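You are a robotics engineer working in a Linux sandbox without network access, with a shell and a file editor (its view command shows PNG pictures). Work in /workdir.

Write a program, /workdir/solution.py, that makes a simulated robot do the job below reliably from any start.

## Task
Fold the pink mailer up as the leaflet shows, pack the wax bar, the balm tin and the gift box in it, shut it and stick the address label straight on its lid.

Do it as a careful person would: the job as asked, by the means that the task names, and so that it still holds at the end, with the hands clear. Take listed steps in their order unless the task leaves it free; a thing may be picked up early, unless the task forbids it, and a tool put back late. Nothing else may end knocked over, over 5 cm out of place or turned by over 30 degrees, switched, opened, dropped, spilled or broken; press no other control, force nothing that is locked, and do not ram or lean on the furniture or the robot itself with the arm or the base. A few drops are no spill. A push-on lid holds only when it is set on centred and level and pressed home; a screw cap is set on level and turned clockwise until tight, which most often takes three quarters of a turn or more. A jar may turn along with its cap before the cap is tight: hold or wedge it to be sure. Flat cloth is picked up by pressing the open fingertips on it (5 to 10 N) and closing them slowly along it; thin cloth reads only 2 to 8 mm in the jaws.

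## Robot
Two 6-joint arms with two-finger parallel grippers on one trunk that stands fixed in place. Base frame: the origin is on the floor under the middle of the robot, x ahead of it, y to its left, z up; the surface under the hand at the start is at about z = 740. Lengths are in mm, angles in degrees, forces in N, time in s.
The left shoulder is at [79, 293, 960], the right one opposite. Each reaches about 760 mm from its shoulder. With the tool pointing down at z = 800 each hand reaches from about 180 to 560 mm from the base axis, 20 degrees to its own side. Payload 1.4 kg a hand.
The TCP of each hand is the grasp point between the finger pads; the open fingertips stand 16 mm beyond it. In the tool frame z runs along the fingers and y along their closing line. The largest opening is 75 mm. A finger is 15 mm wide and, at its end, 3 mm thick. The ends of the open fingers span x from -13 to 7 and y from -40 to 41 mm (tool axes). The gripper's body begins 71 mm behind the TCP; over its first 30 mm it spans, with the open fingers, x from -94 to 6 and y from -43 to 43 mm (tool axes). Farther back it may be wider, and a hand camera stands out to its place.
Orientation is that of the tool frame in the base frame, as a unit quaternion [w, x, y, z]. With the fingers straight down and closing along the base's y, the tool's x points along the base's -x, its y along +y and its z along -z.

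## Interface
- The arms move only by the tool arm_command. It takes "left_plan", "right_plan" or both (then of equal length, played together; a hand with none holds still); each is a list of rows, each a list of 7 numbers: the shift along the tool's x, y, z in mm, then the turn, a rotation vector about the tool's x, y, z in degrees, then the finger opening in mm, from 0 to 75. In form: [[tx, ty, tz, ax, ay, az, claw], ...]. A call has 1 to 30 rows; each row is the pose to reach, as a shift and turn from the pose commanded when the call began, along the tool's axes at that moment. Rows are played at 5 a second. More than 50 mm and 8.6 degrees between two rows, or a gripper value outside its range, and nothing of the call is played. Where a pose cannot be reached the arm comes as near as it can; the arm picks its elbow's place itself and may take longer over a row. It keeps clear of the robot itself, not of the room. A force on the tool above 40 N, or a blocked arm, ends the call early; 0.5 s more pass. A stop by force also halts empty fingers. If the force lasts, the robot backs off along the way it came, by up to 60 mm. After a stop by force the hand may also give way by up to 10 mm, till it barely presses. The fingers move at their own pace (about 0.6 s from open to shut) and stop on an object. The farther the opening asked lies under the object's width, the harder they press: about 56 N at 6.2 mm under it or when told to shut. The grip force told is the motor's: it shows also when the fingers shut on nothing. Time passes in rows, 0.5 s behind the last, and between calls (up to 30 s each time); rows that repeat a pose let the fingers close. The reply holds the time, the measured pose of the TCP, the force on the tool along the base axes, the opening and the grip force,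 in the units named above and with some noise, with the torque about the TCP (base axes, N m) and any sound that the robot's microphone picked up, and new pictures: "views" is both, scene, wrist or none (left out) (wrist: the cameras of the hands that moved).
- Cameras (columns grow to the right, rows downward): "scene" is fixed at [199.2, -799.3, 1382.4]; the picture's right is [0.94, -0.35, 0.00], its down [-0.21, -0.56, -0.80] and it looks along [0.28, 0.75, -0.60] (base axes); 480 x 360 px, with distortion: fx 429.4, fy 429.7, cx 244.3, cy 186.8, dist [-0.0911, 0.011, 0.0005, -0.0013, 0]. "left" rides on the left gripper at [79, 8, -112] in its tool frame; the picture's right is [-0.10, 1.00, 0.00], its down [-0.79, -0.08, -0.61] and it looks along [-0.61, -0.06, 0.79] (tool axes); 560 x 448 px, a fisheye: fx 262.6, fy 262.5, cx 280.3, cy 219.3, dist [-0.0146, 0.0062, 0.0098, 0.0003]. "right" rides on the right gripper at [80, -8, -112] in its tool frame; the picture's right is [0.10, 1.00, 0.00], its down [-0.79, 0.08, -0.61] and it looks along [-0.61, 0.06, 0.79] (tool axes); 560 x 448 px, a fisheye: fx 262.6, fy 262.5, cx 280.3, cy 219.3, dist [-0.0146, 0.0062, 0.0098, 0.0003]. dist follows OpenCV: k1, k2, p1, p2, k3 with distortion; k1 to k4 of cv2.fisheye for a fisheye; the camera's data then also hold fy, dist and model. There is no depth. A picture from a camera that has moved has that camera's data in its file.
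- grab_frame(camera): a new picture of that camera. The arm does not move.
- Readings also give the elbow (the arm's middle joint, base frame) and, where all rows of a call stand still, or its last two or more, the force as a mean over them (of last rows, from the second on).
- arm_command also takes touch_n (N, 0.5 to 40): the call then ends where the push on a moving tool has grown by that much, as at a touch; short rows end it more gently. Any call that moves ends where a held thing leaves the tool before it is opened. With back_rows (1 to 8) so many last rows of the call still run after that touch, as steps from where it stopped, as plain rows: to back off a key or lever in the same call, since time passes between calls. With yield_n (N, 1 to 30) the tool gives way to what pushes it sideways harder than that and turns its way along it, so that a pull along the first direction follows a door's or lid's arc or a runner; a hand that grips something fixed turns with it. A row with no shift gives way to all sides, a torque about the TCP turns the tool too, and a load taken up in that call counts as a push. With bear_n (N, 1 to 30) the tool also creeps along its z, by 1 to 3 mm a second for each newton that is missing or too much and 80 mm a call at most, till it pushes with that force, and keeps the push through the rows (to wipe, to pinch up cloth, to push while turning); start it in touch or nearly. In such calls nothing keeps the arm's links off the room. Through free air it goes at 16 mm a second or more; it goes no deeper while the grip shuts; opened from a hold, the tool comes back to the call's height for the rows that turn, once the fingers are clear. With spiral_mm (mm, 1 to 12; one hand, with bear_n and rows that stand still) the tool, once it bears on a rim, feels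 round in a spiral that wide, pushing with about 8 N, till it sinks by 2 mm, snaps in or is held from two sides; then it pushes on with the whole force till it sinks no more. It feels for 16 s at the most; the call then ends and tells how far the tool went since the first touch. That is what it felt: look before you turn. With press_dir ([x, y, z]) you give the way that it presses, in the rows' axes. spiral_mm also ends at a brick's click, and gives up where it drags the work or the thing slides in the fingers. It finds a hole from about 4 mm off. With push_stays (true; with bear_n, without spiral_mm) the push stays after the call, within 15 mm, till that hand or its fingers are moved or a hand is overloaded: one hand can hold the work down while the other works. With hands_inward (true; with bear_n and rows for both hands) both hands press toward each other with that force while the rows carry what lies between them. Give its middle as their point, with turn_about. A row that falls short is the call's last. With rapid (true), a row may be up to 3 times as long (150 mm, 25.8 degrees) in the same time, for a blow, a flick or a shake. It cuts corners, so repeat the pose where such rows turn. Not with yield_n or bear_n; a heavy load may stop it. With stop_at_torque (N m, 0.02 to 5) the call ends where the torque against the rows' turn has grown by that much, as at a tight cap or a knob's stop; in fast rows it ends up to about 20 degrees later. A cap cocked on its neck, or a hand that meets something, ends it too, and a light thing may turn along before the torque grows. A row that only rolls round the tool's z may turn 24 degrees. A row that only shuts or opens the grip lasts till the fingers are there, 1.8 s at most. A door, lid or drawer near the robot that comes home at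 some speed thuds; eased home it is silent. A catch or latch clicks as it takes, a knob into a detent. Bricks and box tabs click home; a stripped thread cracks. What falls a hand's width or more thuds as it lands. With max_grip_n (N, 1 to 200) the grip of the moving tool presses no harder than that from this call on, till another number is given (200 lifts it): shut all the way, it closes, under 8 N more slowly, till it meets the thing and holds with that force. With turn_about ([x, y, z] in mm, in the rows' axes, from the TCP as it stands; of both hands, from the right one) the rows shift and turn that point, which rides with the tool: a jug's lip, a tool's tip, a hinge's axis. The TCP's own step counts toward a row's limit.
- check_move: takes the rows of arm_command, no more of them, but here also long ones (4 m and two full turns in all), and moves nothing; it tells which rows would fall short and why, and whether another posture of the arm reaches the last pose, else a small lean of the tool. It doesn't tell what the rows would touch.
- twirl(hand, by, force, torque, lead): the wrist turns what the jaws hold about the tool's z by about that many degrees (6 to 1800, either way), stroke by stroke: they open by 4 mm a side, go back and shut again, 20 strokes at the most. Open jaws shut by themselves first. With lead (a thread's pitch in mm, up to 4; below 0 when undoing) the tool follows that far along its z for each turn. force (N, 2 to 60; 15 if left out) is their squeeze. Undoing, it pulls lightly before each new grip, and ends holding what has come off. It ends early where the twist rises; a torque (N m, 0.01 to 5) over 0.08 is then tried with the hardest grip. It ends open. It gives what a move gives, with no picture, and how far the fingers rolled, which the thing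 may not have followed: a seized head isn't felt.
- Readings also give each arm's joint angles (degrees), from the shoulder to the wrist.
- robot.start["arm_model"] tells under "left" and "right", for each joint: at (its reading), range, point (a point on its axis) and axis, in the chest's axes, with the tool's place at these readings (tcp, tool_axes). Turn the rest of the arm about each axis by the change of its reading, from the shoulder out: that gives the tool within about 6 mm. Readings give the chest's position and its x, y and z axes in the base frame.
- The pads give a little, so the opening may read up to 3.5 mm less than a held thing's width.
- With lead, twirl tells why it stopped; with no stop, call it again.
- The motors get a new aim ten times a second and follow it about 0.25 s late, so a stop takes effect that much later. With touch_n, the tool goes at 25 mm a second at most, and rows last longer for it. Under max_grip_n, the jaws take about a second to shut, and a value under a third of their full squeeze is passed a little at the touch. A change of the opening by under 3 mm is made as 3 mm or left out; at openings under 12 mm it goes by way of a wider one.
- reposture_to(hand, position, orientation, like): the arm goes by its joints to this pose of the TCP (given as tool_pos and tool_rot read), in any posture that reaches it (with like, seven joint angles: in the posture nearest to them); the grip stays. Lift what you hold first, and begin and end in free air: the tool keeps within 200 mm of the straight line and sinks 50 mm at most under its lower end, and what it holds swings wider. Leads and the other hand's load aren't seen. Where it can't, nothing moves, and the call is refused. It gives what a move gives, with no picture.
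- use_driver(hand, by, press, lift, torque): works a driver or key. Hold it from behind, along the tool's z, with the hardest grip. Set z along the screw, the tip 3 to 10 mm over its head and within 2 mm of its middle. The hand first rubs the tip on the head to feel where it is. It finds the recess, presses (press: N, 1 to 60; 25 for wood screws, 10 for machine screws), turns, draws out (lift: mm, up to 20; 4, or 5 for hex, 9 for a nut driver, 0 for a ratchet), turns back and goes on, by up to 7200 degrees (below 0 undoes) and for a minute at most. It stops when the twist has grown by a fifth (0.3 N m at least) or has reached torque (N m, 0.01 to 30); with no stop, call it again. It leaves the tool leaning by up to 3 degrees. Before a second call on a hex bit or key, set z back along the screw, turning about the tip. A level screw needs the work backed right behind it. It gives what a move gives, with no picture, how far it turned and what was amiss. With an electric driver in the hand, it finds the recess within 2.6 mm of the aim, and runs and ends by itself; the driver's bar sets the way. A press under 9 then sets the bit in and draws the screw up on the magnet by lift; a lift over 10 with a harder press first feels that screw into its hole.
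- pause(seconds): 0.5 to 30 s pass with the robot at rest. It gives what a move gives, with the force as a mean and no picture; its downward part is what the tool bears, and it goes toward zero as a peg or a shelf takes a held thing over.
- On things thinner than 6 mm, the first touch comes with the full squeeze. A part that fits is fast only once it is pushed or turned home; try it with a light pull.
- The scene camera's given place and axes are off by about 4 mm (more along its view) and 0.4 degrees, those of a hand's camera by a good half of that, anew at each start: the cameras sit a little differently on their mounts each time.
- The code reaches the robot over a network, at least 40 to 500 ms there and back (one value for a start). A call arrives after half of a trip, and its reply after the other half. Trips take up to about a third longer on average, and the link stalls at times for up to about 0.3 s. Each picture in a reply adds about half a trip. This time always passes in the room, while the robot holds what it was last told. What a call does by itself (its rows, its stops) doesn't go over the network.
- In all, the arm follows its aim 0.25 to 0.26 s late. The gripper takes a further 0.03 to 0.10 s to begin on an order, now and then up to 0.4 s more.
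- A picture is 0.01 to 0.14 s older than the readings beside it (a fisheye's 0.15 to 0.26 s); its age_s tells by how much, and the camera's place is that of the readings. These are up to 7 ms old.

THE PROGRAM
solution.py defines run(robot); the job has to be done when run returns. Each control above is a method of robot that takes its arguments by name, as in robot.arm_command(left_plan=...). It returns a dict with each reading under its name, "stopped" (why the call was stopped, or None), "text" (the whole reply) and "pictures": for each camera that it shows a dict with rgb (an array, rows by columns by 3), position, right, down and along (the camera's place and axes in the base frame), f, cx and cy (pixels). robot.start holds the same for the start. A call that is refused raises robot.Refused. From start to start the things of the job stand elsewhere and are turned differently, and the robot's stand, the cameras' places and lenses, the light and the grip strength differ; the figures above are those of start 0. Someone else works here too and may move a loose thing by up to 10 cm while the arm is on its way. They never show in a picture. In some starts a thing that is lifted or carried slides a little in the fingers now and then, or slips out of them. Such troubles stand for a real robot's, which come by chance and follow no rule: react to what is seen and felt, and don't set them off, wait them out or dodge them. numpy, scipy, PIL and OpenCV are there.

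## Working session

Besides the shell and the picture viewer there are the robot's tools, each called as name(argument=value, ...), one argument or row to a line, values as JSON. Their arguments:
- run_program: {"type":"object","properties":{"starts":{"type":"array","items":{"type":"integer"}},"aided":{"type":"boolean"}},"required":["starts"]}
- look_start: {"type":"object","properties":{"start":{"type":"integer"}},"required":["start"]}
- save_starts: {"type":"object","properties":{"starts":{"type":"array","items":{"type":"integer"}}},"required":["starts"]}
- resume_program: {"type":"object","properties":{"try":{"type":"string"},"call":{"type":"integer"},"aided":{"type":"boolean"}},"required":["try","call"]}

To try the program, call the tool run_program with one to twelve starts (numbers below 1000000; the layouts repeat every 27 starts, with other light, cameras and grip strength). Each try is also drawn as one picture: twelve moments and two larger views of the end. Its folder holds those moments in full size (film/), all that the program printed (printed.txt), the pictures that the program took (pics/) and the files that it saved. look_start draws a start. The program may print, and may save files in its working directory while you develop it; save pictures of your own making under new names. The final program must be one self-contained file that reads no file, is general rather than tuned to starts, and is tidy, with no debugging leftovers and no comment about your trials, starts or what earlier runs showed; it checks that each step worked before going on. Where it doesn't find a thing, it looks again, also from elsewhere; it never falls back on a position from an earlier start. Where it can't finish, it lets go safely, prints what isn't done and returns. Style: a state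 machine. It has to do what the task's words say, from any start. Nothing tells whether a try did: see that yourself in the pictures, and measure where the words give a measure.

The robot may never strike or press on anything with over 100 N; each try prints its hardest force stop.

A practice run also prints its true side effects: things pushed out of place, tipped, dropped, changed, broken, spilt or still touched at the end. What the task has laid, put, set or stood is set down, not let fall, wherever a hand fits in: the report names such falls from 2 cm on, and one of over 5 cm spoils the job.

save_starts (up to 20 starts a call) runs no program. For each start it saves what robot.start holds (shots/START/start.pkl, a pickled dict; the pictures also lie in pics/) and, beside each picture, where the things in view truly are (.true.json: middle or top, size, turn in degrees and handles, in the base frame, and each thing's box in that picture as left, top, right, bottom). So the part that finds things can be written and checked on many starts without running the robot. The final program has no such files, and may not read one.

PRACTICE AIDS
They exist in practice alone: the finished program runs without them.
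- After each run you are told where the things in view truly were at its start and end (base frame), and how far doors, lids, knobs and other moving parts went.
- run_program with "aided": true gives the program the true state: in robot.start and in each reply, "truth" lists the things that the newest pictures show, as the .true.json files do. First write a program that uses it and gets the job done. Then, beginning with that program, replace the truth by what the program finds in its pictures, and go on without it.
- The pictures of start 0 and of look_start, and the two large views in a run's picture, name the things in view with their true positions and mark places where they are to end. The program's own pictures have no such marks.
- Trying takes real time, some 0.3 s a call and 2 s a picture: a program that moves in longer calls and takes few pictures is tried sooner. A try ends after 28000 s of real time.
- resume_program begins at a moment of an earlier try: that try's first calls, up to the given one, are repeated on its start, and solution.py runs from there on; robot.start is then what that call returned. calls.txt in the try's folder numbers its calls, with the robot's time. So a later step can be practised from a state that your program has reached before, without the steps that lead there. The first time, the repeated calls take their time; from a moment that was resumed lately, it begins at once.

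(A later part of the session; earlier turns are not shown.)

run_program(
  starts=[0],
  aided=true,
)

```text
start 0: the program ran to its end; ended at 15 s after 11 calls; force stops 0; side effects: none; picture: runs/002_start0/film.png
truly, at the start (base frame, mm): pink mailer middle [362.0, -96.0, 741.0], turned -73.0 degrees; wax bar middle [435.0, 245.0, 753.0], turned -79.0 degrees; pink mailer inside top [366.0, -95.0, 743.0], turned -73.0 degrees; balm tin middle [350.0, 224.0, 753.0], turned -68.0 degrees; gift box middle [521.0, 266.0, 753.0], turned -72.0 degrees; address label middle [431.0, -420.0, 815.0], turned -54.0 degrees; pink mailer left inner wall middle [303.0, 92.0, 741.0], turned to 0.0 degrees (shut 90.0, open 0.0); order tray middle [435.0, 245.0, 744.0], turned -76.0 degrees; pink mailer left wall top middle [313.0, 58.0, 741.0], turned to 0.0 degrees (shut 90.0, open 0.0); pink mailer front wall middle [277.0, -123.0, 741.0], turned to 0.0 degrees (shut 90.0, open 0.0); pink mailer left back ear middle [411.0, 40.0, 741.0], turned to 0.0 degrees (shut 90.0, open 0.0); pink mailer left outer wall middle [324.0, 24.0, 741.0], turned to -0.0 degrees (shut 90.0, open 0.0); pink mailer right front ear middle [313.0, -232.0, 741.0], turned to -0.0 degrees (shut 90.0, open 0.0); pink mailer right outer wall middle [400.0, -216.0, 741.0], turned to -0.0 degrees (shut 90.0, open 0.0); pink mailer left lid wing middle [499.0, 58.0, 741.0], turned to 0.0 degrees (shut 90.0, open 0.0); pink mailer right wall top middle [410.0, -251.0, 741.0], turned to 0.0 degrees (shut 90.0, open 0.0)
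truly, at the end (base frame, mm): pink mailer middle [362.0, -96.0, 741.0], turned -73.0 degrees; wax bar middle [435.0, 245.0, 753.0], turned -79.0 degrees; pink mailer inside top [366.0, -95.0, 743.0], turned -73.0 degrees; balm tin middle [350.0, 224.0, 753.0], turned -68.0 degrees; gift box middle [521.0, 266.0, 753.0], turned -72.0 degrees; address label middle [431.0, -420.0, 815.0], turned -54.0 degrees; label feeder middle [461.0, -397.0, 777.0], turned -54.0 degrees; pink mailer right inner wall middle [421.0, -284.0, 741.0], turned to 0.0 degrees (shut 90.0, open 0.0); order tray middle [435.0, 245.0, 744.0], turned -76.0 degrees; orange t-shirt middle [611.0, -619.0, 770.0], its own corners (two of the hem, then the upper outer ends) [[623.0, -651.0, 749.0], [630.0, -625.0, 741.0], [698.0, -561.0, 741.0], [512.0, -646.0, 742.0]], the middle of its top edge [595.0, -575.0, 742.0], 22% lying open; pink mailer right wall top middle [410.0, -251.0, 741.0], turned to 0.0 degrees (shut 90.0, open 0.0); pink mailer right outer wall middle [400.0, -216.0, 741.0], turned to -0.0 degrees (shut 90.0, open 0.0); pink mailer right back ear middle [480.0, -180.0, 741.0], turned to 0.0 degrees (shut 90.0, open 0.0); pink mailer left inner wall middle [303.0, 92.0, 741.0], turned to 0.0 degrees (shut 90.0, open 0.0); pink mailer right front ear middle [313.0, -232.0, 741.0], turned to -0.0 degrees (shut 90.0, open 0.0); pink mailer left wall top middle [313.0, 58.0, 741.0], turned to 0.0 degrees (shut 90.0, open 0.0)
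truly, parts that move: pink mailer left inner wall turns from 90 (shut) to 0 (open) degrees: 0 at the start, 0 to 0 on the way, 0 at the end; pink mailer left wall top turns from 90 (shut) to 0 (open) degrees: 0 at the start, 0 to 0 on the way, 0 at the end; pink mailer front wall turns from 90 (shut) to 0 (open) degrees: 0 at the start, 0 to 0 on the way, 0 at the end; pink mailer left back ear turns from 90 (shut) to 0 (open) degrees: 0 at the start, 0 to 0 on the way, 0 at the end; pink mailer left outer wall turns from 90 (shut) to 0 (open) degrees: -0 at the start, -0 to -0 on the way, -0 at the end; pink mailer right front ear turns from 90 (shut) to 0 (open) degrees: -0 at the start, -0 to -0 on the way, -0 at the end; pink mailer right outer wall turns from 90 (shut) to 0 (open) degrees: -0 at the start, -0 to -0 on the way, -0 at the end; pink mailer left lid wing turns from 90 (shut) to 0 (open) degrees: 0 at the start, 0 to 0 on the way, 0 at the end
, 'size': [52.0, 52.0, 19.0], 'yaw': -68.0, 'tilt': 0, 'foot_top_z': [744.0, 763.0]}, {'name': 'gift box', 'centre': [521.0, 266.0, 753.0], 'size': [52.0, 52.0, 18.0], 'yaw': -72.0, 'tilt': 0, 'foot_top_z': [744.0, 762.0]}, {'name': 'address label', 'centre': [431.0, -420.0, 815.0], 'size': [60.0, 90.0, 0.0], 'yaw': -54.0, 'tilt': 0, 'foot_top_z': [814.0, 816.0]}, {'name': 'label feeder', 'centre': [461.0, -397.0, 777.0], 'size': [120.0, 118.0, 75.0], 'yaw': -54.0, 'tilt': 0, 'foot_top_z': [740.0, 815.0]}, {'name': 'pink mailer right inner wall', 'centre': [421.0, -284.0, 741.0], 'handles': [[428.0, -308.0, 741.0]], 'moves': 'turns', 'axis': [-0.95, -0.3, 0.0], 'pivot': [411.0, -254.0, 741.0], 'now': 0.0, 'shut_open': [90.0, 0.0]}, {'name': 'order tray', 'centre': [435.0, 245.0, 744.0], 'size': [130.0, 280.0, 9.0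], 'yaw': -76.0, 'tilt': 0, 'foot_top_z': [740.0, 749.0]}, {'name': 'orange t-shirt', 'centre': [611.0, -619.0, 770.0], 'corners': [[716.0, -548.0, 742.0], [563.0, -526.0, 741.0], [535.0, -717.0, 758.0], [633.0, -708.0, 814.0]], 'top_z': 840.0, 'own_corners': [[623.0, -651.0, 749.0], [630.0, -625.0, 741.0], [698.0, -561.0, 741.0], [512.0, -646.0, 742.0]], 'lies_open': 0.22, 'neck': [595.0, -575.0, 742.0]}, {'name': 'pink mailer right wall top', 'centre': [410.0, -251.0, 741.0], 'moves': 'turns', 'axis': [-0.95, -0.3, 0.0], 'pivot': [409.0, -247.0, 741.0], 'now': 0.0, 'shut_open': [90.0, 0.0]}, {'name': 'pink mailer right outer wall', 'centre': [400.0, -216.0, 741.0], 'moves': 'turns', 'axis': [-0.95, -0.3, 0.0], 'pivot': [390.0, -185.0, 741.0], 'now': -0.0, 'shut_open': [90.0, 0.0]}, {'name': 'pink mailer right back ear', 'centre': [480.0, -180.0, 741.0], 'handles': [[482.0, -199.0, 741.0]], 'moves': 'turns', 'axis': [-0.95, -0.3, 0.0], 'pivot': [474.0, -155.0, 741.0], 'now': 0.0, 'shut_open': [90.0, 0.0]}, {'name': 'pink mailer left inner wall', 'centre': [303.0, 92.0, 741.0], 'handles': [[295.0, 115.0, 741.0]], 'moves': 'turns', 'axis': [0.95, 0.3, 0.0], 'pivot': [312.0, 61.0, 741.0], 'now': 0.0, 'shut_open': [90.0, 0.0]}, {'name': 'pink mailer right front ear', 'centre': [313.0, -232.0, 741.0], 'handles': [[322.0, -250.0, 741.0]], 'moves': 'turns', 'axis': [-0.95, -0.3, 0.0], 'pivot': [303.0, -209.0, 741.0], 'now': -0.0, 'shut_open': [90.0, 0.0]}, {'name': 'pink mailer left wall top', 'centre': [313.0, 58.0, 741.0], 'moves': 'turns', 'axis': [0.95, 0.3, 0.0], 'pivot': [314.0, 55.0, 741.0], 'now': 0.0, 'shut_open': [90.0, 0.0]}], 'pictures': {}}
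```

```bash
cd /workdir; ls runs/002_start0 runs/002_start0/*/; cut -c1-420 runs/002_start0/printed.txt; cat runs/002_start0/calls.txt | cut -c1-200
```

```text
runs/002_start0:
calls.txt
film
film.png
pics
printed.txt
solution.py

runs/002_start0/film/:
00_0s.png
01_0s.png
02_4s.png
03_4s.png
04_5s.png
05_5s.png
06_10s.png
07_10s.png
08_12s.png
09_12s.png
10_15s.png
11_15s.png

runs/002_start0/pics/:
000_left.json
000_left.png
000_right.json
000_right.png
000_scene.json
000_scene.png
002_right.json
002_right.png
002_scene.json
002_scene.png
003_right.json
003_right.png
003_scene.json
003_scene.png
004_right.json
004_right.png
005_right.json
005_right.png
006_right.json
006_right.png
006_scene.json
006_scene.png
007_right.json
007_right.png
007_scene.json
007_scene.png
008_right.json
008_right.png
010_right.json
010_right.png
dict_keys(['stopped', 'text', 'clock', 'left_tool_pos', 'left_tool_rot', 'left_ft_force', 'left_moment', 'left_grip_width', 'left_grip_force', 'left_joint angles', 'left_elbow', 'right_tool_pos', 'right_tool_rot', 'right_ft_force', 'right_moment', 'right_grip_width', 'right_grip_force', 'right_joint angles', 'right_elbow', 'chest position', 'chest axes', 'truth', 'pictures', 'arm_model'])
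['Refused', '__class__', '__copy__', '__deepcopy__', '__delattr__', '__dict__', '__dir__', '__doc__', '__eq__', '__firstlineno__', '__format__', '__ge__', '__getattr__', '__getattribute__', '__getstate__', '__gt__', '__hash__', '__init__', '__init_subclass__', '__le__', '__lt__', '__module__', '__ne__', '__new__', '__reduce__', '__reduce_ex__', '__repr__', '__setattr__', '__sizeof__', '__static_attributes__', '__str_
    {'name': 'pink mailer', 'centre': [362.0, -96.0, 741.0], 'size': [186.0, 113.0, 3.0], 'yaw': -73.0, 'tilt': 0, 'foot_top_z': [740.0, 743.0]}
    {'name': 'wax bar', 'centre': [435.0, 245.0, 753.0], 'size': [75.0, 45.0, 18.0], 'yaw': -79.0, 'tilt': 0, 'foot_top_z': [744.0, 762.0]}
    {'name': 'pink mailer inside', 'top': [366.0, -95.0, 743.0], 'size': [142.0, 86.0], 'yaw': -73.0}
    {'name': 'balm tin', 'centre': [350.0, 224.0, 753.0], 'size': [52.0, 52.0, 19.0], 'yaw': -68.0, 'tilt': 0, 'foot_top_z': [744.0, 763.0]}
    {'name': 'gift box', 'centre': [521.0, 266.0, 753.0], 'size': [52.0, 52.0, 18.0], 'yaw': -72.0, 'tilt': 0, 'foot_top_z': [744.0, 762.0]}
    {'name': 'address label', 'centre': [431.0, -420.0, 815.0], 'size': [60.0, 90.0, 0.0], 'yaw': -54.0, 'tilt': 0, 'foot_top_z': [814.0, 816.0]}
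    {'name': 'pink mailer left inner wall', 'centre': [303.0, 92.0, 741.0], 'handles': [[295.0, 115.0, 741.0]], 'moves': 'turns', 'axis': [0.95, 0.3, 0.0], 'pivot': [312.0, 61.0, 741.0], 'now': 0.0, 'shut_open': [90.0, 0.0]}
    {'name': 'order tray', 'centre': [435.0, 245.0, 744.0], 'size': [130.0, 280.0, 9.0], 'yaw': -76.0, 'tilt': 0, 'foot_top_z': [740.0, 749.0]}
    {'name': 'pink mailer left wall top', 'centre': [313.0, 58.0, 741.0], 'moves': 'turns', 'axis': [0.95, 0.3, 0.0], 'pivot': [314.0, 55.0, 741.0], 'now': 0.0, 'shut_open': [90.0, 0.0]}
    {'name': 'pink mailer front wall', 'centre': [277.0, -123.0, 741.0], 'moves': 'turns', 'axis': [-0.3, 0.95, 0.0], 'pivot': [308.0, -113.0, 741.0], 'now': 0.0, 'shut_open': [90.0, 0.0]}
    {'name': 'pink mailer left back ear', 'centre': [411.0, 40.0, 741.0], 'handles': [[401.0, 57.0, 741.0]], 'moves': 'turns', 'axis': [0.95, 0.3, 0.0], 'pivot': [421.0, 16.0, 741.0], 'now': 0.0, 'shut_open': [90.0, 0.0]}
    {'name': 'pink mailer left outer wall', 'centre': [324.0, 24.0, 741.0], 'moves': 'turns', 'axis': [0.95, 0.3, 0.0], 'pivot': [334.0, -7.0, 741.0], 'now': -0.0, 'shut_open': [90.0, 0.0]}
    {'name': 'pink mailer right front ear', 'centre': [313.0, -232.0, 741.0], 'handles': [[322.0, -250.0, 741.0]], 'moves': 'turns', 'axis': [-0.95, -0.3, 0.0], 'pivot': [303.0, -209.0, 741.0], 'now': -0.0, 'shut_open': [90.0, 0.0]}
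    {'name': 'pink mailer right outer wall', 'centre': [400.0, -216.0, 741.0], 'moves': 'turns', 'axis': [-0.95, -0.3, 0.0], 'pivot': [390.0, -185.0, 741.0], 'now': -0.0, 'shut_open': [90.0, 0.0]}
    {'name': 'pink mailer left lid wing', 'centre': [499.0, 58.0, 741.0], 'handles': [[502.0, 84.0, 741.0]], 'moves': 'turns', 'axis': [0.95, 0.3, 0.0], 'pivot': [504.0, 34.0, 741.0], 'now': 0.0, 'shut_open': [90.0, 0.0]}
    {'name': 'pink mailer right wall top', 'centre': [410.0, -251.0, 741.0], 'moves': 'turns', 'axis': [-0.95, -0.3, 0.0], 'pivot': [409.0, -247.0, 741.0], 'now': 0.0, 'shut_open': [90.0, 0.0]}
left cmd [330. 330. 960.] got [330.1, 329.8, 956.7] [0.2 0.9 1.7] None [1.9, 0.5, 0.2] [-5.2, 10.4, 0.0, 98.7, 71.7, 90.7, -4.1] 1.6
right cmd [ 520. -100.  960.] got [511.7, -103.0, 960.7] [ 0.7  2.4 -0.1] None [0.6, -0.1, 0.8] [29.5, 17.3, 0.0, 101.8, 12.0, 112.7, 19.5] 3.5
clock: 3.5
left_tool_pos: [330.1, 331.0, 956.7]
left_tool_rot: [-0.007, 0.0, 1.0, 0.005]
left_ft_force: [1.4, 0.0, 0.6]
left_moment: [0.03, 0.0, 0.02]
left_grip_width: 74.9
left_grip_force: 0.1
left_joint angles: [-5.3, 10.4, 0.0, 98.7, 71.6, 90.7, -5.3]
left_elbow: [127.0, 305.9, 1219.9]
right_tool_pos: [511.7, -103.0, 960.7]
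right_tool_rot: [0.443, 0.004, 0.896, 0.005]
right_ft_force: [0.6, -0.1, 0.8]
right_moment: [0.03, 0.01, -0.02]
right_grip_width: 74.9
right_grip_force: 0.0
right_joint angles: [29.5, 17.3, 0.0, 101.8, 12.0, 112.7, 19.5]
right_elbow: [146.1, -251.0, 1212.1]
right joints allow a turn about the tool's z of: [100.0, -140.0]
chest position: [-0.1, -0.1, 960.0]
chest axes: [[1.0, 0.0, 0.0], [0.0, 1.0, 0.0], [0.0, 0.0, 1.0]]
dict_keys(['stopped', 'text', 'clock', 'left_tool_pos', 'left_tool_rot', 'left_ft_force', 'left_moment', 'left_grip_width', 'left_grip_force', 'left_joint angles', 'left_elbow', 'right_tool_pos', 'right_tool_rot', 'right_ft_force', 'right_moment', 'right_grip_width', 'right_grip_force', 'right_joint angles', 'right_elbow', "right joints allow a turn about the tool's z of", 'chest position', 'chest axes', 'truth', 'pi
right cmd [ 640. -100.  940.] got [640.8, -97.9, 951.5] [ 1. -2. -1.] None [-3.2, -0.7, -0.5] [23.4, 42.0, 0.0, 69.6, 13.7, 109.7, 14.7] 5.0
right cmd [680. -10. 920.] got [676.0, -14.1, 936.6] [ 1.2 -1.9  1.5] None [-1.1, -0.5, 0.1] [29.2, 71.0, 0.0, 18.6, 36.5, 112.2, 16.8] 6.3
right cmd [ 680. -190.  920.] got [672.1, -205.5, 900.8] [-0.5  2.6 -1.7] None [4.1, -0.4, -0.6] [11.0, 47.0, 0.0, 69.9, 11.4, 100.3, 7.4] 7.9
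right cmd [ 450. -100.  950.] got [549.2, -147.6, 946.2] [  0.8 -32.7   0.4] None [-3.1, -1.0, -0.5] [17.4, 60.3, 0.0, 20.5, 82.0, 94.5, 16.3] 9.9
    {'name': 'pink mailer', 'centre': [362.0, -96.0, 741.0], 'size': [186.0, 113.0, 3.0], 'yaw': -73.0, 'tilt': 0, 'foot_top_z': [740.0, 743.0]}
    {'name': 'wax bar', 'centre': [435.0, 245.0, 753.0], 'size': [75.0, 45.0, 18.0], 'yaw': -79.0, 'tilt': 0, 'foot_top_z': [744.0, 762.0]}
    {'name': 'pink mailer inside', 'top': [366.0, -95.0, 743.0], 'size': [142.0, 86.0], 'yaw': -73.0}
    {'name': 'balm tin', 'centre': [350.0, 224.0, 753.0], 'size': [52.0, 52.0, 19.0], 'yaw': -68.0, 'tilt': 0, 'foot_top_z': [744.0, 763.0]}
    {'name': 'gift box', 'centre': [521.0, 266.0, 753.0], 'size': [52.0, 52.0, 18.0], 'yaw': -72.0, 'tilt': 0, 'foot_top_z': [744.0, 762.0]}
    {'name': 'address label', 'centre': [431.0, -420.0, 815.0], 'size': [60.0, 90.0, 0.0], 'yaw': -54.0, 'tilt': 0, 'foot_top_z': [814.0, 816.0]}
    {'name': 'pink mailer right lid wing', 'centre': [562.0, -144.0, 741.0], 'handles': [[580.0, -164.0, 741.0]], 'moves': 'turns', 'axis': [-0.95, -0.3, 0.0], 'pivot': [553.0, -122.0, 741.0], 'now': 0.0, 'shut_open': [90.0, 0.0]}
    {'name': 'pink mailer right back ear', 'centre': [480.0, -180.0, 741.0], 'handles': [[482.0, -199.0, 741.0]], 'moves': 'turns', 'axis': [-0.95, -0.3, 0.0], 'pivot': [474.0, -155.0, 741.0], 'now': 0.0, 'shut_open': [90.0, 0.0]}
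    {'name': 'pink mailer lid', 'centre': [530.0, -43.0, 741.0], 'moves': 'turns', 'axis': [0.3, -0.95, 0.0], 'pivot': [478.0, -60.0, 741.0], 'now': -0.0, 'shut_open': [90.0, 0.0]}
    {'name': 'pink mailer back wall', 'centre': [447.0, -70.0, 741.0], 'moves': 'turns', 'axis': [0.3, -0.95, 0.0], 'pivot': [416.0, -79.0, 741.0], 'now': -0.0, 'shut_open': [90.0, 0.0]}
    {'name': 'pink mailer tuck flap', 'centre': [610.0, -18.0, 741.0], 'handles': [[630.0, -12.0, 741.0]], 'moves': 'turns', 'axis': [0.3, -0.95, 0.0], 'pivot': [582.0, -27.0, 741.0], 'now': -0.0, 'shut_open': [90.0, 0.0]}
    {'name': 'pink mailer right outer wall', 'centre': [400.0, -216.0, 741.0], 'moves': 'turns', 'axis': [-0.95, -0.3, 0.0], 'pivot': [390.0, -185.0, 741.0], 'now': -0.0, 'shut_open': [90.0, 0.0]}
    {'name': 'order tray', 'centre': [435.0, 245.0, 744.0], 'size': [130.0, 280.0, 9.0], 'yaw': -76.0, 'tilt': 0, 'foot_top_z': [740.0, 749.0]}
    {'name': 'pink mailer right wall top', 'centre': [410.0, -251.0, 741.0], 'moves': 'turns', 'axis': [-0.95, -0.3, 0.0], 'pivot': [409.0, -247.0, 741.0], 'now': 0.0, 'shut_open': [90.0, 0.0]}
    {'name': 'pink mailer right inner wall', 'centre': [421.0, -284.0, 741.0], 'handles': [[428.0, -308.0, 741.0]], 'moves': 'turns', 'axis': [-0.95, -0.3, 0.0], 'pivot': [411.0, -254.0, 741.0], 'now': 0.0, 'shut_open': [90.0, 0.0]}
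    {'name': 'pink mailer left lid wing', 'centre': [499.0, 58.0, 741.0], 'handles': [[502.0, 84.0, 741.0]], 'moves': 'turns', 'axis': [0.95, 0.3, 0.0], 'pivot': [504.0, 34.0, 741.0], 'now': 0.0, 'shut_open': [90.0, 0.0]}
right cmd [ 400. -400.  950.] got [492.8, -451.2, 915.7] [ -1.1 -29.2  -1.5] None [-1.2, -0.6, -0.1] [-18.9, 40.1, 0.0, 64.2, 61.9, 86.6, -16.9] 12.1
    {'name': 'pink mailer', 'centre': [362.0, -96.0, 741.0], 'size': [186.0, 113.0, 3.0], 'yaw': -73.0, 'tilt': 0, 'foot_top_z': [740.0, 743.0]}
    {'name': 'wax bar', 'centre': [435.0, 245.0, 753.0], 'size': [75.0, 45.0, 18.0], 'yaw': -79.0, 'tilt': 0, 'foot_top_z': [744.0, 762.0]}
    {'name': 'pink mailer inside', 'top': [366.0, -95.0, 743.0], 'size': [142.0, 86.0], 'yaw': -73.0}
    {'name': 'balm tin', 'centre': [350.0, 224.0, 753.0], 'size': [52.0, 52.0, 19.0], 'yaw': -68.0, 'tilt': 0, 'foot_top_z': [744.0, 763.0]}
    {'name': 'gift box', 'centre': [521.0, 266.0, 753.0], 'size': [52.0, 52.0, 18.0], 'yaw': -72.0, 'tilt': 0, 'foot_top_z': [744.0, 762.0]}
    {'name': 'address label', 'centre': [431.0, -420.0, 815.0], 'size': [60.0, 90.0, 0.0], 'yaw': -54.0, 'tilt': 0, 'foot_top_z': [814.0, 816.0]}
    {'name': 'label feeder', 'centre': [461.0, -397.0, 777.0], 'size': [120.0, 118.0, 75.0], 'yaw': -54.0, 'tilt': 0, 'foot_top_z': [740.0, 815.0]}
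    {'name': 'pink mailer right inner wall', 'centre': [421.0, -284.0, 741.0], 'handles': [[428.0, -308.0, 741.0]], 'moves': 'turns', 'axis': [-0.95, -0.3, 0.0], 'pivot': [411.0, -254.0, 741.0], 'now': 0.0, 'shut_open': [90.0, 0.0]}
    {'name': 'order tray', 'centre': [435.0, 245.0, 744.0], 'size': [130.0, 280.0, 9.0], 'yaw': -76.0, 'tilt': 0, 'foot_top_z': [740.0, 749.0]}
    {'name': 'orange t-shirt', 'centre': [611.0, -619.0, 770.0], 'corners': [[716.0, -548.0, 742.0], [563.0, -526.0, 741.0], [535.0, -717.0, 758.0], [633.0, -708.0, 814.0]], 'top_z': 840.0, 'own_corners': [[623.0, -651.0, 749.0], [630.0, -625.0, 741.0], [698.0, -561.0, 741.0], [512.0, -646.0, 742.0]], 'lies_open': 0.22, 'neck': [595.0, -575.0, 742.0]}
    {'name': 'pink mailer right wall top', 'centre': [410.0, -251.0, 741.0], 'moves': 'turns', 'axis': [-0.95, -0.3, 0.0], 'pivot': [409.0, -247.0, 741.0], 'now': 0.0, 'shut_open': [90.0, 0.0]}
    {'name': 'pink mailer right outer wall', 'centre': [400.0, -216.0, 741.0], 'moves': 'turns', 'axis': [-0.95, -0.3, 0.0], 'pivot': [390.0, -185.0, 741.0], 'now': -0.0, 'shut_open': [90.0, 0.0]}
    {'name': 'pink mailer right back ear', 'centre': [480.0, -180.0, 741.0], 'handles': [[482.0, -199.0, 741.0]], 'moves': 'turns', 'axis': [-0.95, -0.3, 0.0], 'pivot': [474.0, -155.0, 741.0], 'now': 0.0, 'shut_open': [90.0, 0.0]}
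    {'name': 'pink mailer left inner wall', 'centre': [303.0, 92.0, 741.0], 'handles': [[295.0, 115.0, 741.0]], 'moves': 'turns', 'axis': [0.95, 0.3, 0.0], 'pivot': [312.0, 61.0, 741.0], 'now': 0.0, 'shut_open': [90.0, 0.0]}
    {'name': 'pink mailer right front ear', 'centre': [313.0, -232.0, 741.0], 'handles': [[322.0, -250.0, 741.0]], 'moves': 'turns', 'axis': [-0.95, -0.3, 0.0], 'pivot': [303.0, -209.0, 741.0], 'now': -0.0, 'shut_open': [90.0, 0.0]}
    {'name': 'pink mailer left wall top', 'centre': [313.0, 58.0, 741.0], 'moves': 'turns', 'axis': [0.95, 0.3, 0.0], 'pivot': [314.0, 55.0, 741.0], 'now': 0.0, 'shut_open': [90.0, 0.0]}
right cmd [ 400. -400.  950.] got [493.8, -451.2, 916.2] [ -0.7 -29.4  -0.6] None [-0.9, -0.3, -0.4] [-19.0, 40.1, 0.0, 64.1, 61.9, 86.0, -17.8] 13.4
dict_keys(['stopped', 'text', 'clock', 'left_tool_pos', 'left_tool_rot', 'left_ft_force', 'left_mean force', 'left_moment', 'left_grip_width', 'left_grip_force', 'left_joint angles', 'left_elbow', 'right_tool_pos', 'right_tool_rot', 'right_ft_force', 'right_mean force', 'right_moment', 'right_grip_width', 'right_grip_force', 'right_joint angles', 'right_elbow', 'chest position', 'chest axes', 'truth', 'pictures'])
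clock: 15.0
left_tool_pos: [330.3, 331.0, 956.7]
left_tool_rot: [-0.006, 0.0, 1.0, 0.005]
left_ft_force: [1.6, 0.0, 0.2]
left_mean force: [1.74, -0.04, 0.45]
left_moment: [0.03, 0.0, 0.05]
left_grip_width: 74.9
left_grip_force: 0.1
left_joint angles: [-5.3, 10.4, 0.0, 98.7, 71.6, 90.7, -5.3]
left_elbow: [127.0, 305.9, 1219.9]
right_tool_pos: [493.8, -451.1, 916.2]
right_tool_rot: [0.125, 0.006, 0.992, -0.005]
right_ft_force: [-0.8, 0.8, 0.3]
right_mean force: [-1.17, 0.16, -0.02]
right_moment: [0.0, 0.03, -0.04]
right_grip_width: 0.0
right_grip_force: 43.1
right_joint angles: [-19.0, 40.1, 0.0, 64.1, 61.9, 86.0, -17.8]
right_elbow: [240.1, -362.0, 1162.0]
chest position: [-0.1, -0.1, 960.0]
chest axes: [[1.0, 0.0, 0.0], [0.0, 1.0, 0.0], [0.0, 0.0, 1.0]]
dict_keys(['stopped', 'text', 'taken', 'truth', 'pictures'])
taken
{'stopped': None, 'text': "right hand would fall short: row 1 (row 1: the arm can't take that pose from this posture; short by 448.0 mm and 0.0 degrees; no clear posture reaches the last pose from here)", 'right hand would fall short': "row 1 (row 1: the arm can't take that pose from this posture; short by 448.0 mm and 0.0 degrees; no clear posture reaches the last pose from here)", 'truth': [{'name': 'pink mailer', 
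1 1.6 s arm_command
2 3.5 s arm_command
3 5.0 s arm_command
4 6.3 s arm_command
5 7.9 s arm_command
6 9.9 s arm_command
7 12.1 s arm_command
8 13.4 s arm_command
9 15.0 s pause
10 15.0 s grab_frame
11 15.1 s check_move
```

```bash
cd /workdir; cat > dev/mont.py <<'EOF'
#!/usr/bin/env python3
# mont.py out cols scale files...
import sys
from PIL import Image, ImageDraw
out,cols,sc=sys.argv[1],int(sys.argv[2]),float(sys.argv[3])
fs=sys.argv[4:]
ims=[Image.open(f).convert('RGB') for f in fs]
ims=[m.resize((int(m.width*sc),int(m.height*sc)),Image.LANCZOS) for m in ims]
w=max(m.width for m in ims); h=max(m.height for m in ims)
W=Image.new('RGB',(w*cols,h*((len(ims)+cols-1)//cols)))
for i,(m,f) in enumerate(zip(ims,fs)):
    ImageDraw.Draw(m).text((3,3),'/'.join(f.split('/')[-3:]).replace('/pics','').replace('.png',''),fill=(255,255,0))
    W.paste(m,(w*(i%cols),h*(i//cols)))
W.save(out)
EOF
chmod +x dev/mont.py; P=runs/002_start0/pics; dev/mont.py v/a.png 3 1.1 $P/00[2-8]_right.png $P/003_scene.png $P/007_scene.png
```

```text
(no output)
```

View /workdir/v/a.png

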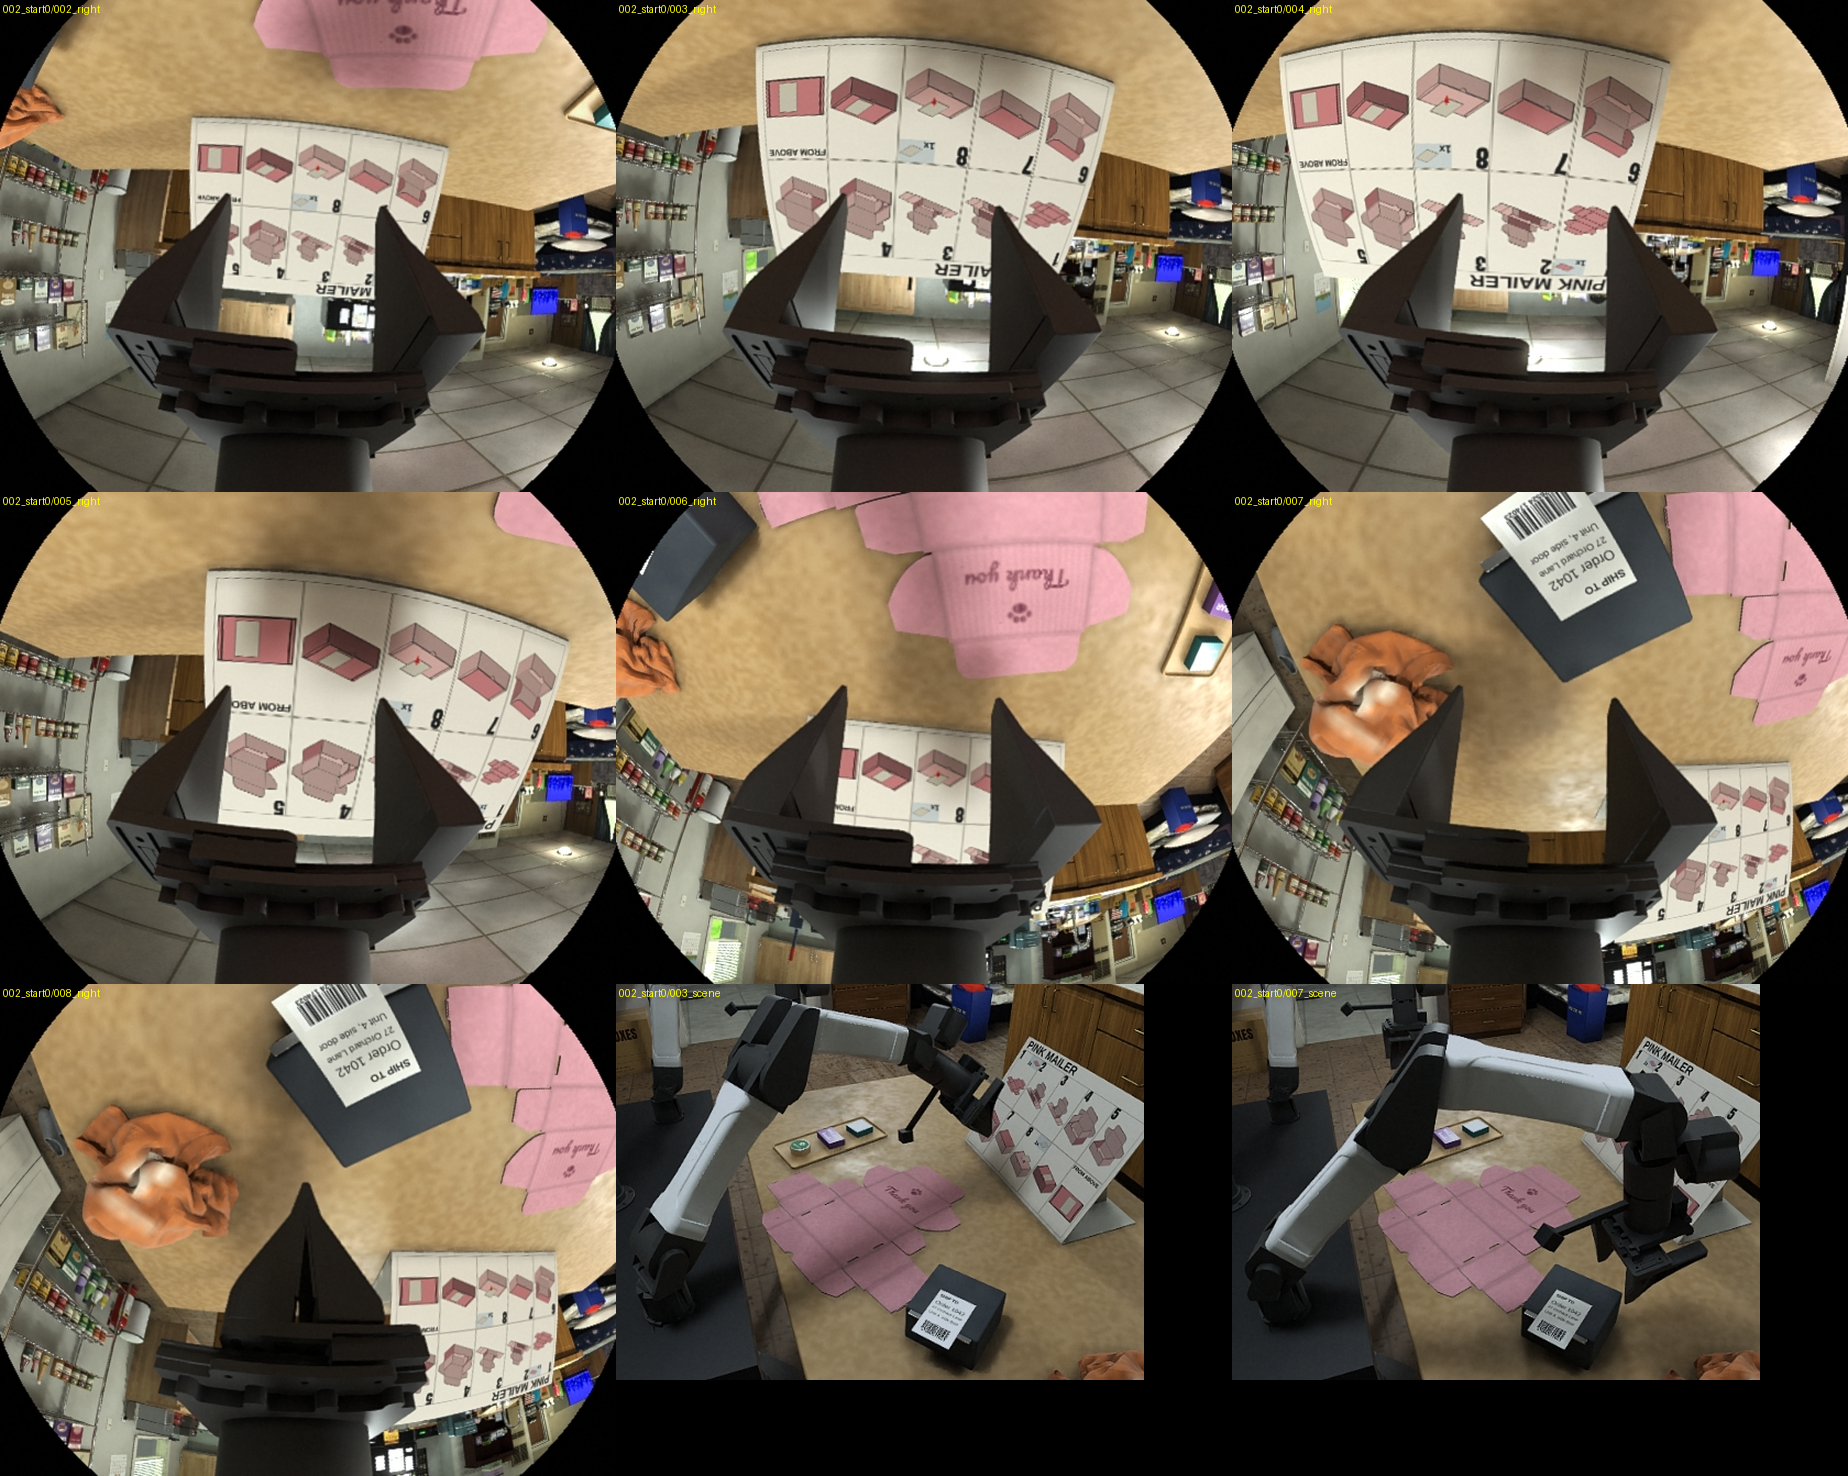

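```bash
cd /workdir; python3 -c "
from PIL import Image
P='runs/002_start0/pics/'
a=Image.open(P+'004_right.png').crop((40,25,410,270)).rotate(180).resize((1480,980),Image.LANCZOS)
b=Image.open(P+'005_right.png').crop((180,65,520,310)).rotate(180).resize((1360,980),Image.LANCZOS)
W=Image.new('RGB',(1480,1960)); W.paste(a,(0,0)); W.paste(b,(0,980)); W.save('v/a.png')"
```

```text
(no output)
```

View /workdir/v/a.png

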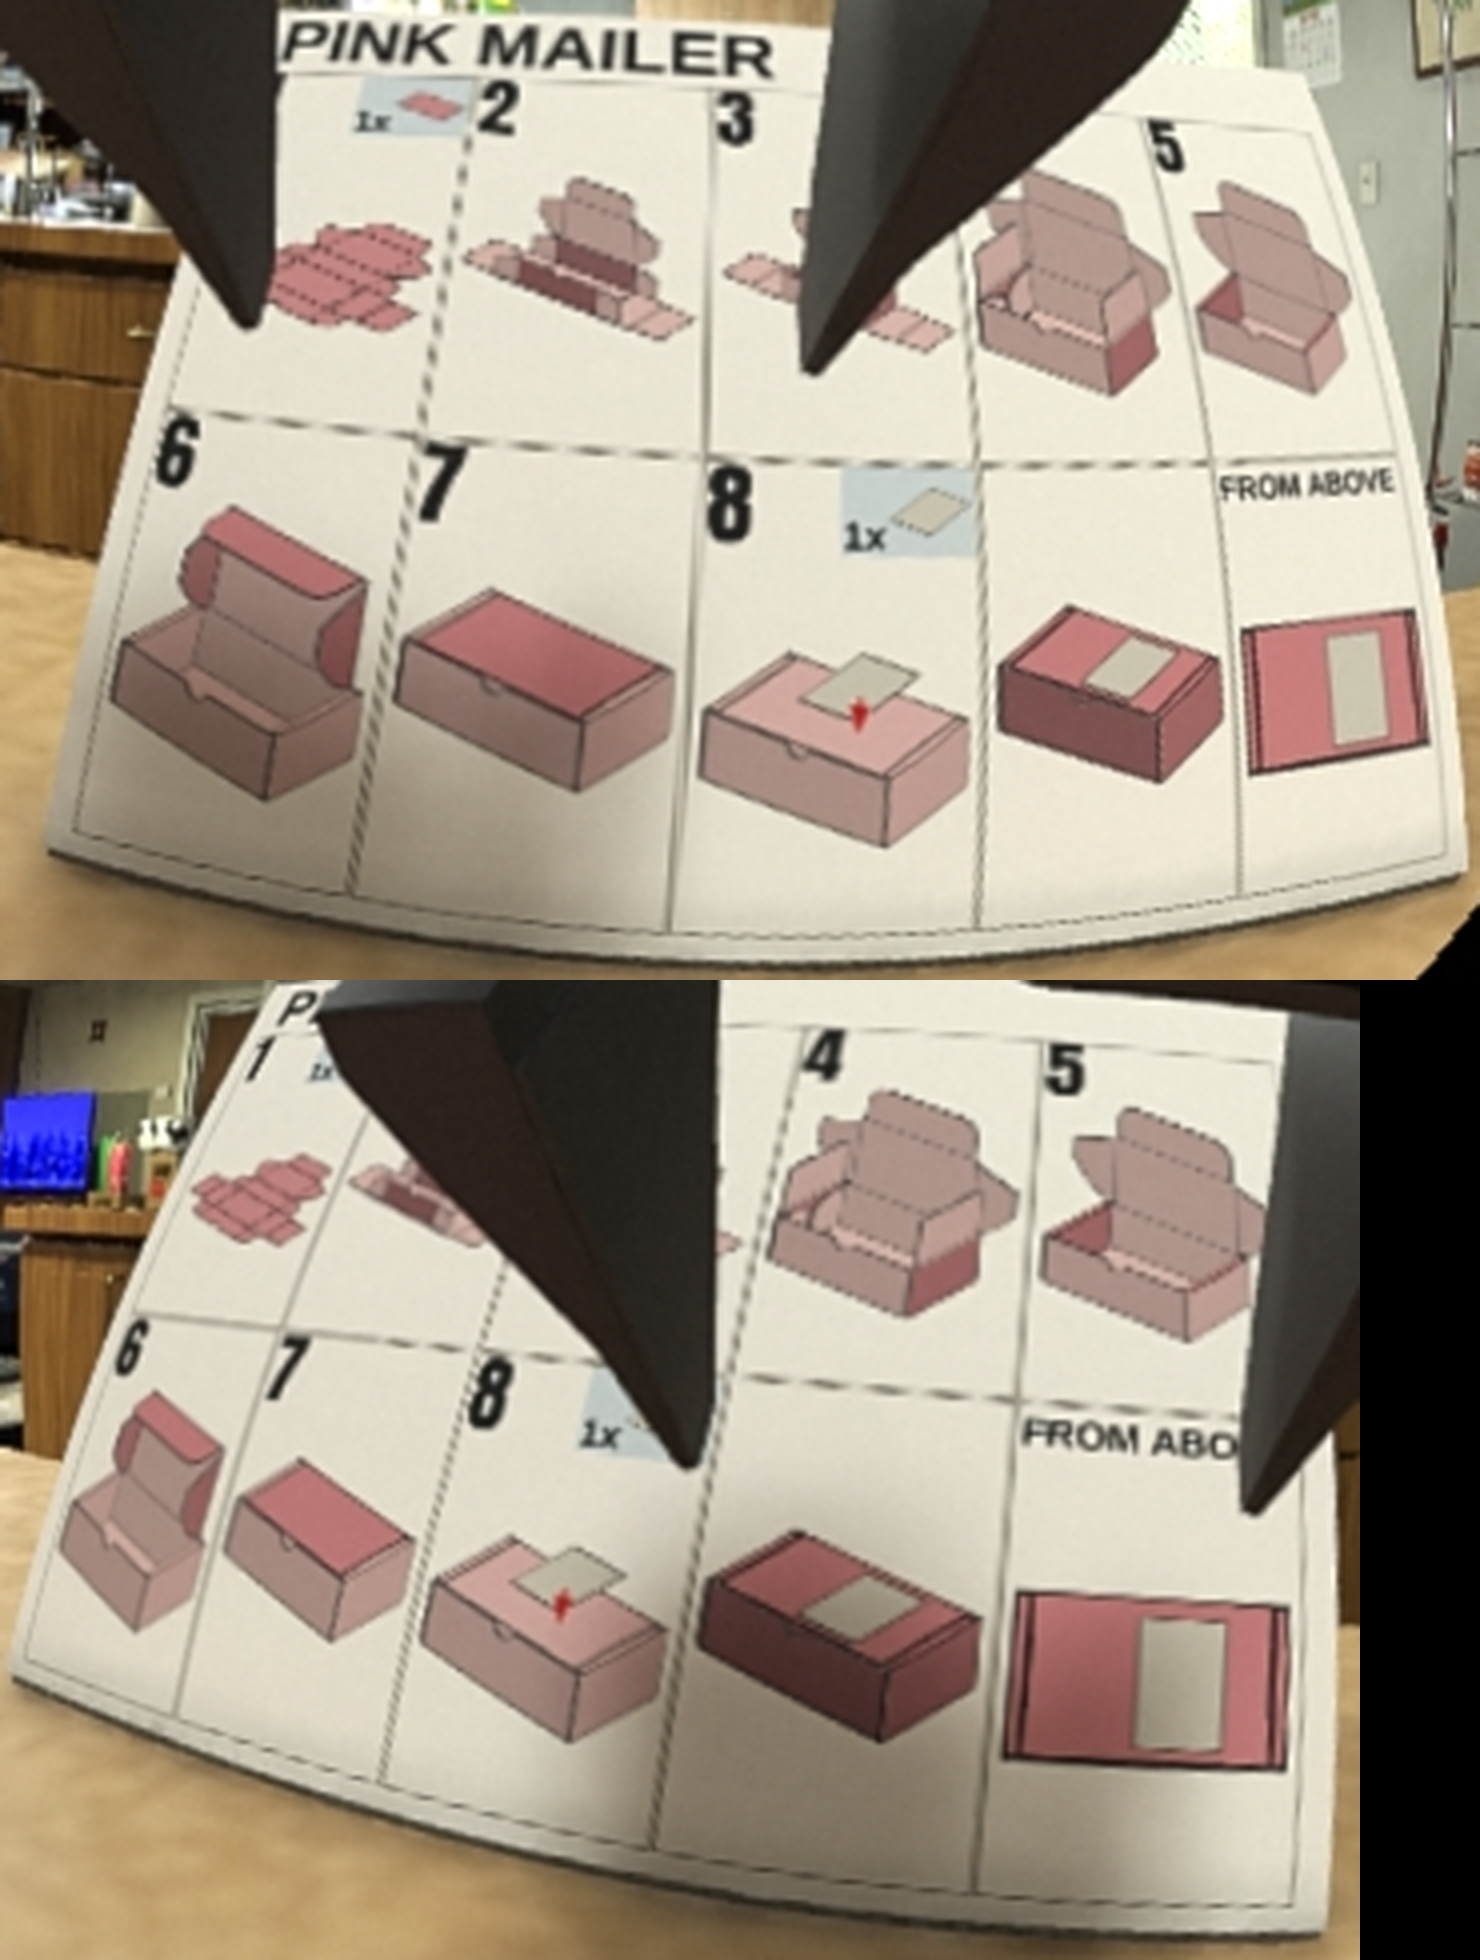

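```bash
cd /workdir; cat > dev/kin0.py <<'EOF'
import numpy as np, json, pickle, time
from scipy.spatial.transform import Rotation as Rot
np.set_printoptions(precision=1,suppress=True,linewidth=200)
def unit(v):
    v=np.asarray(v,float); return v/np.linalg.norm(v)
def qmat(q): return Rot.from_quat([q[1],q[2],q[3],q[0]]).as_matrix()
def rot(axis,deg):
    x,y,z=axis; a=np.radians(deg); K=np.array([[0,-z,y],[z,0,-x],[-y,x,0]])
    return np.eye(3)+np.sin(a)*K+(1-np.cos(a))*K@K
def rvec(R): return np.degrees(Rot.from_matrix(R).as_rotvec())
def rmat(v): return Rot.from_rotvec(np.radians(v)).as_matrix()
DOWN=np.diag([-1.,1,-1])
X,Y,Z=np.eye(3)
J6=[0,1,3,4,5,6]
class Kin:
    def __init__(s,start,h):
        m=start['arm_model'][h]; c=np.array(start['chest position'])
        s.at=np.array(m['at'])[J6]; s.rng=np.array(m['range'])[J6]
        s.pt=np.array(m['point'])[J6]+c; s.ax=np.array([unit(m['axis'][i]) for i in J6])
        s.tcp=np.array(m['tcp'])+c; s.R0=Rot.from_matrix(np.array(m['tool_axes']).T).as_matrix()
    def fk(s,q,full=False):
        R=np.eye(3); t=np.zeros(3); P=[];A=[]
        for i in range(6):
            P.append(R@s.pt[i]+t); A.append(R@s.ax[i])
            R=R@rot(s.ax[i],q[i]-s.at[i]); t=P[-1]-R@s.pt[i]
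        p=R@s.tcp+t
        if full: return p,R@s.R0,np.array(P),np.array(A)
        return p,R@s.R0
    def jac(s,q):
        p,R,P,A=s.fk(q,True)
        return p,R,np.vstack([np.radians(np.cross(A,p-P)).T,A.T])
    def ik(s,p,R,q):
        q=np.array(q,float)
        for i in range(40):
            p0,R0,J=s.jac(q); e=np.r_[p-p0,rvec(R@R0.T)]
            if np.abs(e).max()<1e-3: break
            d=np.linalg.solve(J.T@J+1e-4*np.eye(6),J.T@e); q+=d*min(1,15/np.abs(d).max())
            q=np.clip(q,s.rng[:,0],s.rng[:,1])
        return q,np.abs(e).max()<0.05
class Log:
    def __init__(s,robot): s.r=robot; s.start=robot.start; s.Refused=robot.Refused; s.log=[('start',{},robot.start)]
    def __getattr__(s,n):
        def f(**kw):
            r=getattr(s.r,n)(**kw); s.log.append((n,kw,r)); return r
        return f
    def save(s): pickle.dump(s.log,open('log.pkl','wb'))
EOF
cat dev/kin0.py > solution.py; cat >> solution.py <<'EOF'
def run(robot):
    robot=Log(robot)
    try: main(robot)
    finally: robot.save()
def main(robot):
    st=robot.start; rng=np.random.default_rng(1)
    K={h:Kin(st,h) for h in('left','right')}
    qc={h:K[h].at.copy() for h in K}
    m=[t for t in st['truth'] if t['name']=='pink mailer'][0]; c=np.array(m['centre'])
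    def goq(h,q,g=75,hold=1,**kw):
        k=K[h]; p0,R0=k.fk(qc[h]); p1,R1=k.fk(q)
        n=int(max(1,np.ceil(np.linalg.norm(p1-p0)/30),np.ceil(np.abs(q-qc[h]).max()/5),np.ceil(np.linalg.norm(rvec(R0.T@R1))/6)))
        rows=[]
        for i in range(n):
            p,R=k.fk(qc[h]+(q-qc[h])*(i+1)/n); rows.append([float(x) for x in [*(R0.T@(p-p0)),*rvec(R0.T@R),g]])
        rows+=[rows[-1]]*hold
        r=robot.arm_command(**{h+'_plan':rows},**kw); r['qc']=q.copy(); r['h']=h; r['q0']=qc[h].copy()
        qm,_=k.ik(np.array(r[h+'_tool_pos']),qmat(r[h+'_tool_rot']),q)
        with np.printoptions(precision=2):
            print(h,'dq',q-qc[h],'err',qm-q,'rd',qm-np.array(r[h+'_joint angles'])[J6],r['stopped'],'short' in r['text'],r[h+'_ft_force'])
        qc[h]=q.copy(); return r
    park={h:K[h].ik(np.array([300,s*400,950]),rot(Z,s*20)@DOWN,K[h].at)[0] for h,s in(('left',1),('right',-1))}
    for h in K: goq(h,park[h])
    robot.grab_frame(camera='scene')
    for h,s in(('left',1),('right',-1)):
        n=0
        while n<16:
            p=c+[rng.uniform(-90,60),s*rng.uniform(-50,130),rng.uniform(60,200)]
            R=rot(Z,-s*rng.uniform(-20,100))@rot(Y,rng.uniform(-30,15))@rot(X,rng.uniform(-25,25))@DOWN
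            q,ok=K[h].ik(p,R,K[h].at)
            if not ok or q[2]<35 or (np.abs(q[:,None]-K[h].rng)<4).any() or np.abs(q-qc[h]).max()>120: continue
            goq(h,q,hold=2,views='wrist',g=75 if n%4 else 0); n+=1
        goq(h,K[h].at.copy())
        for i in range(14):
            goq(h,qc[h]+rng.normal(size=6)*[0.3,1,3][i%3],hold=0)
        goq(h,park[h])
EOF
```

```text
(no output)
```

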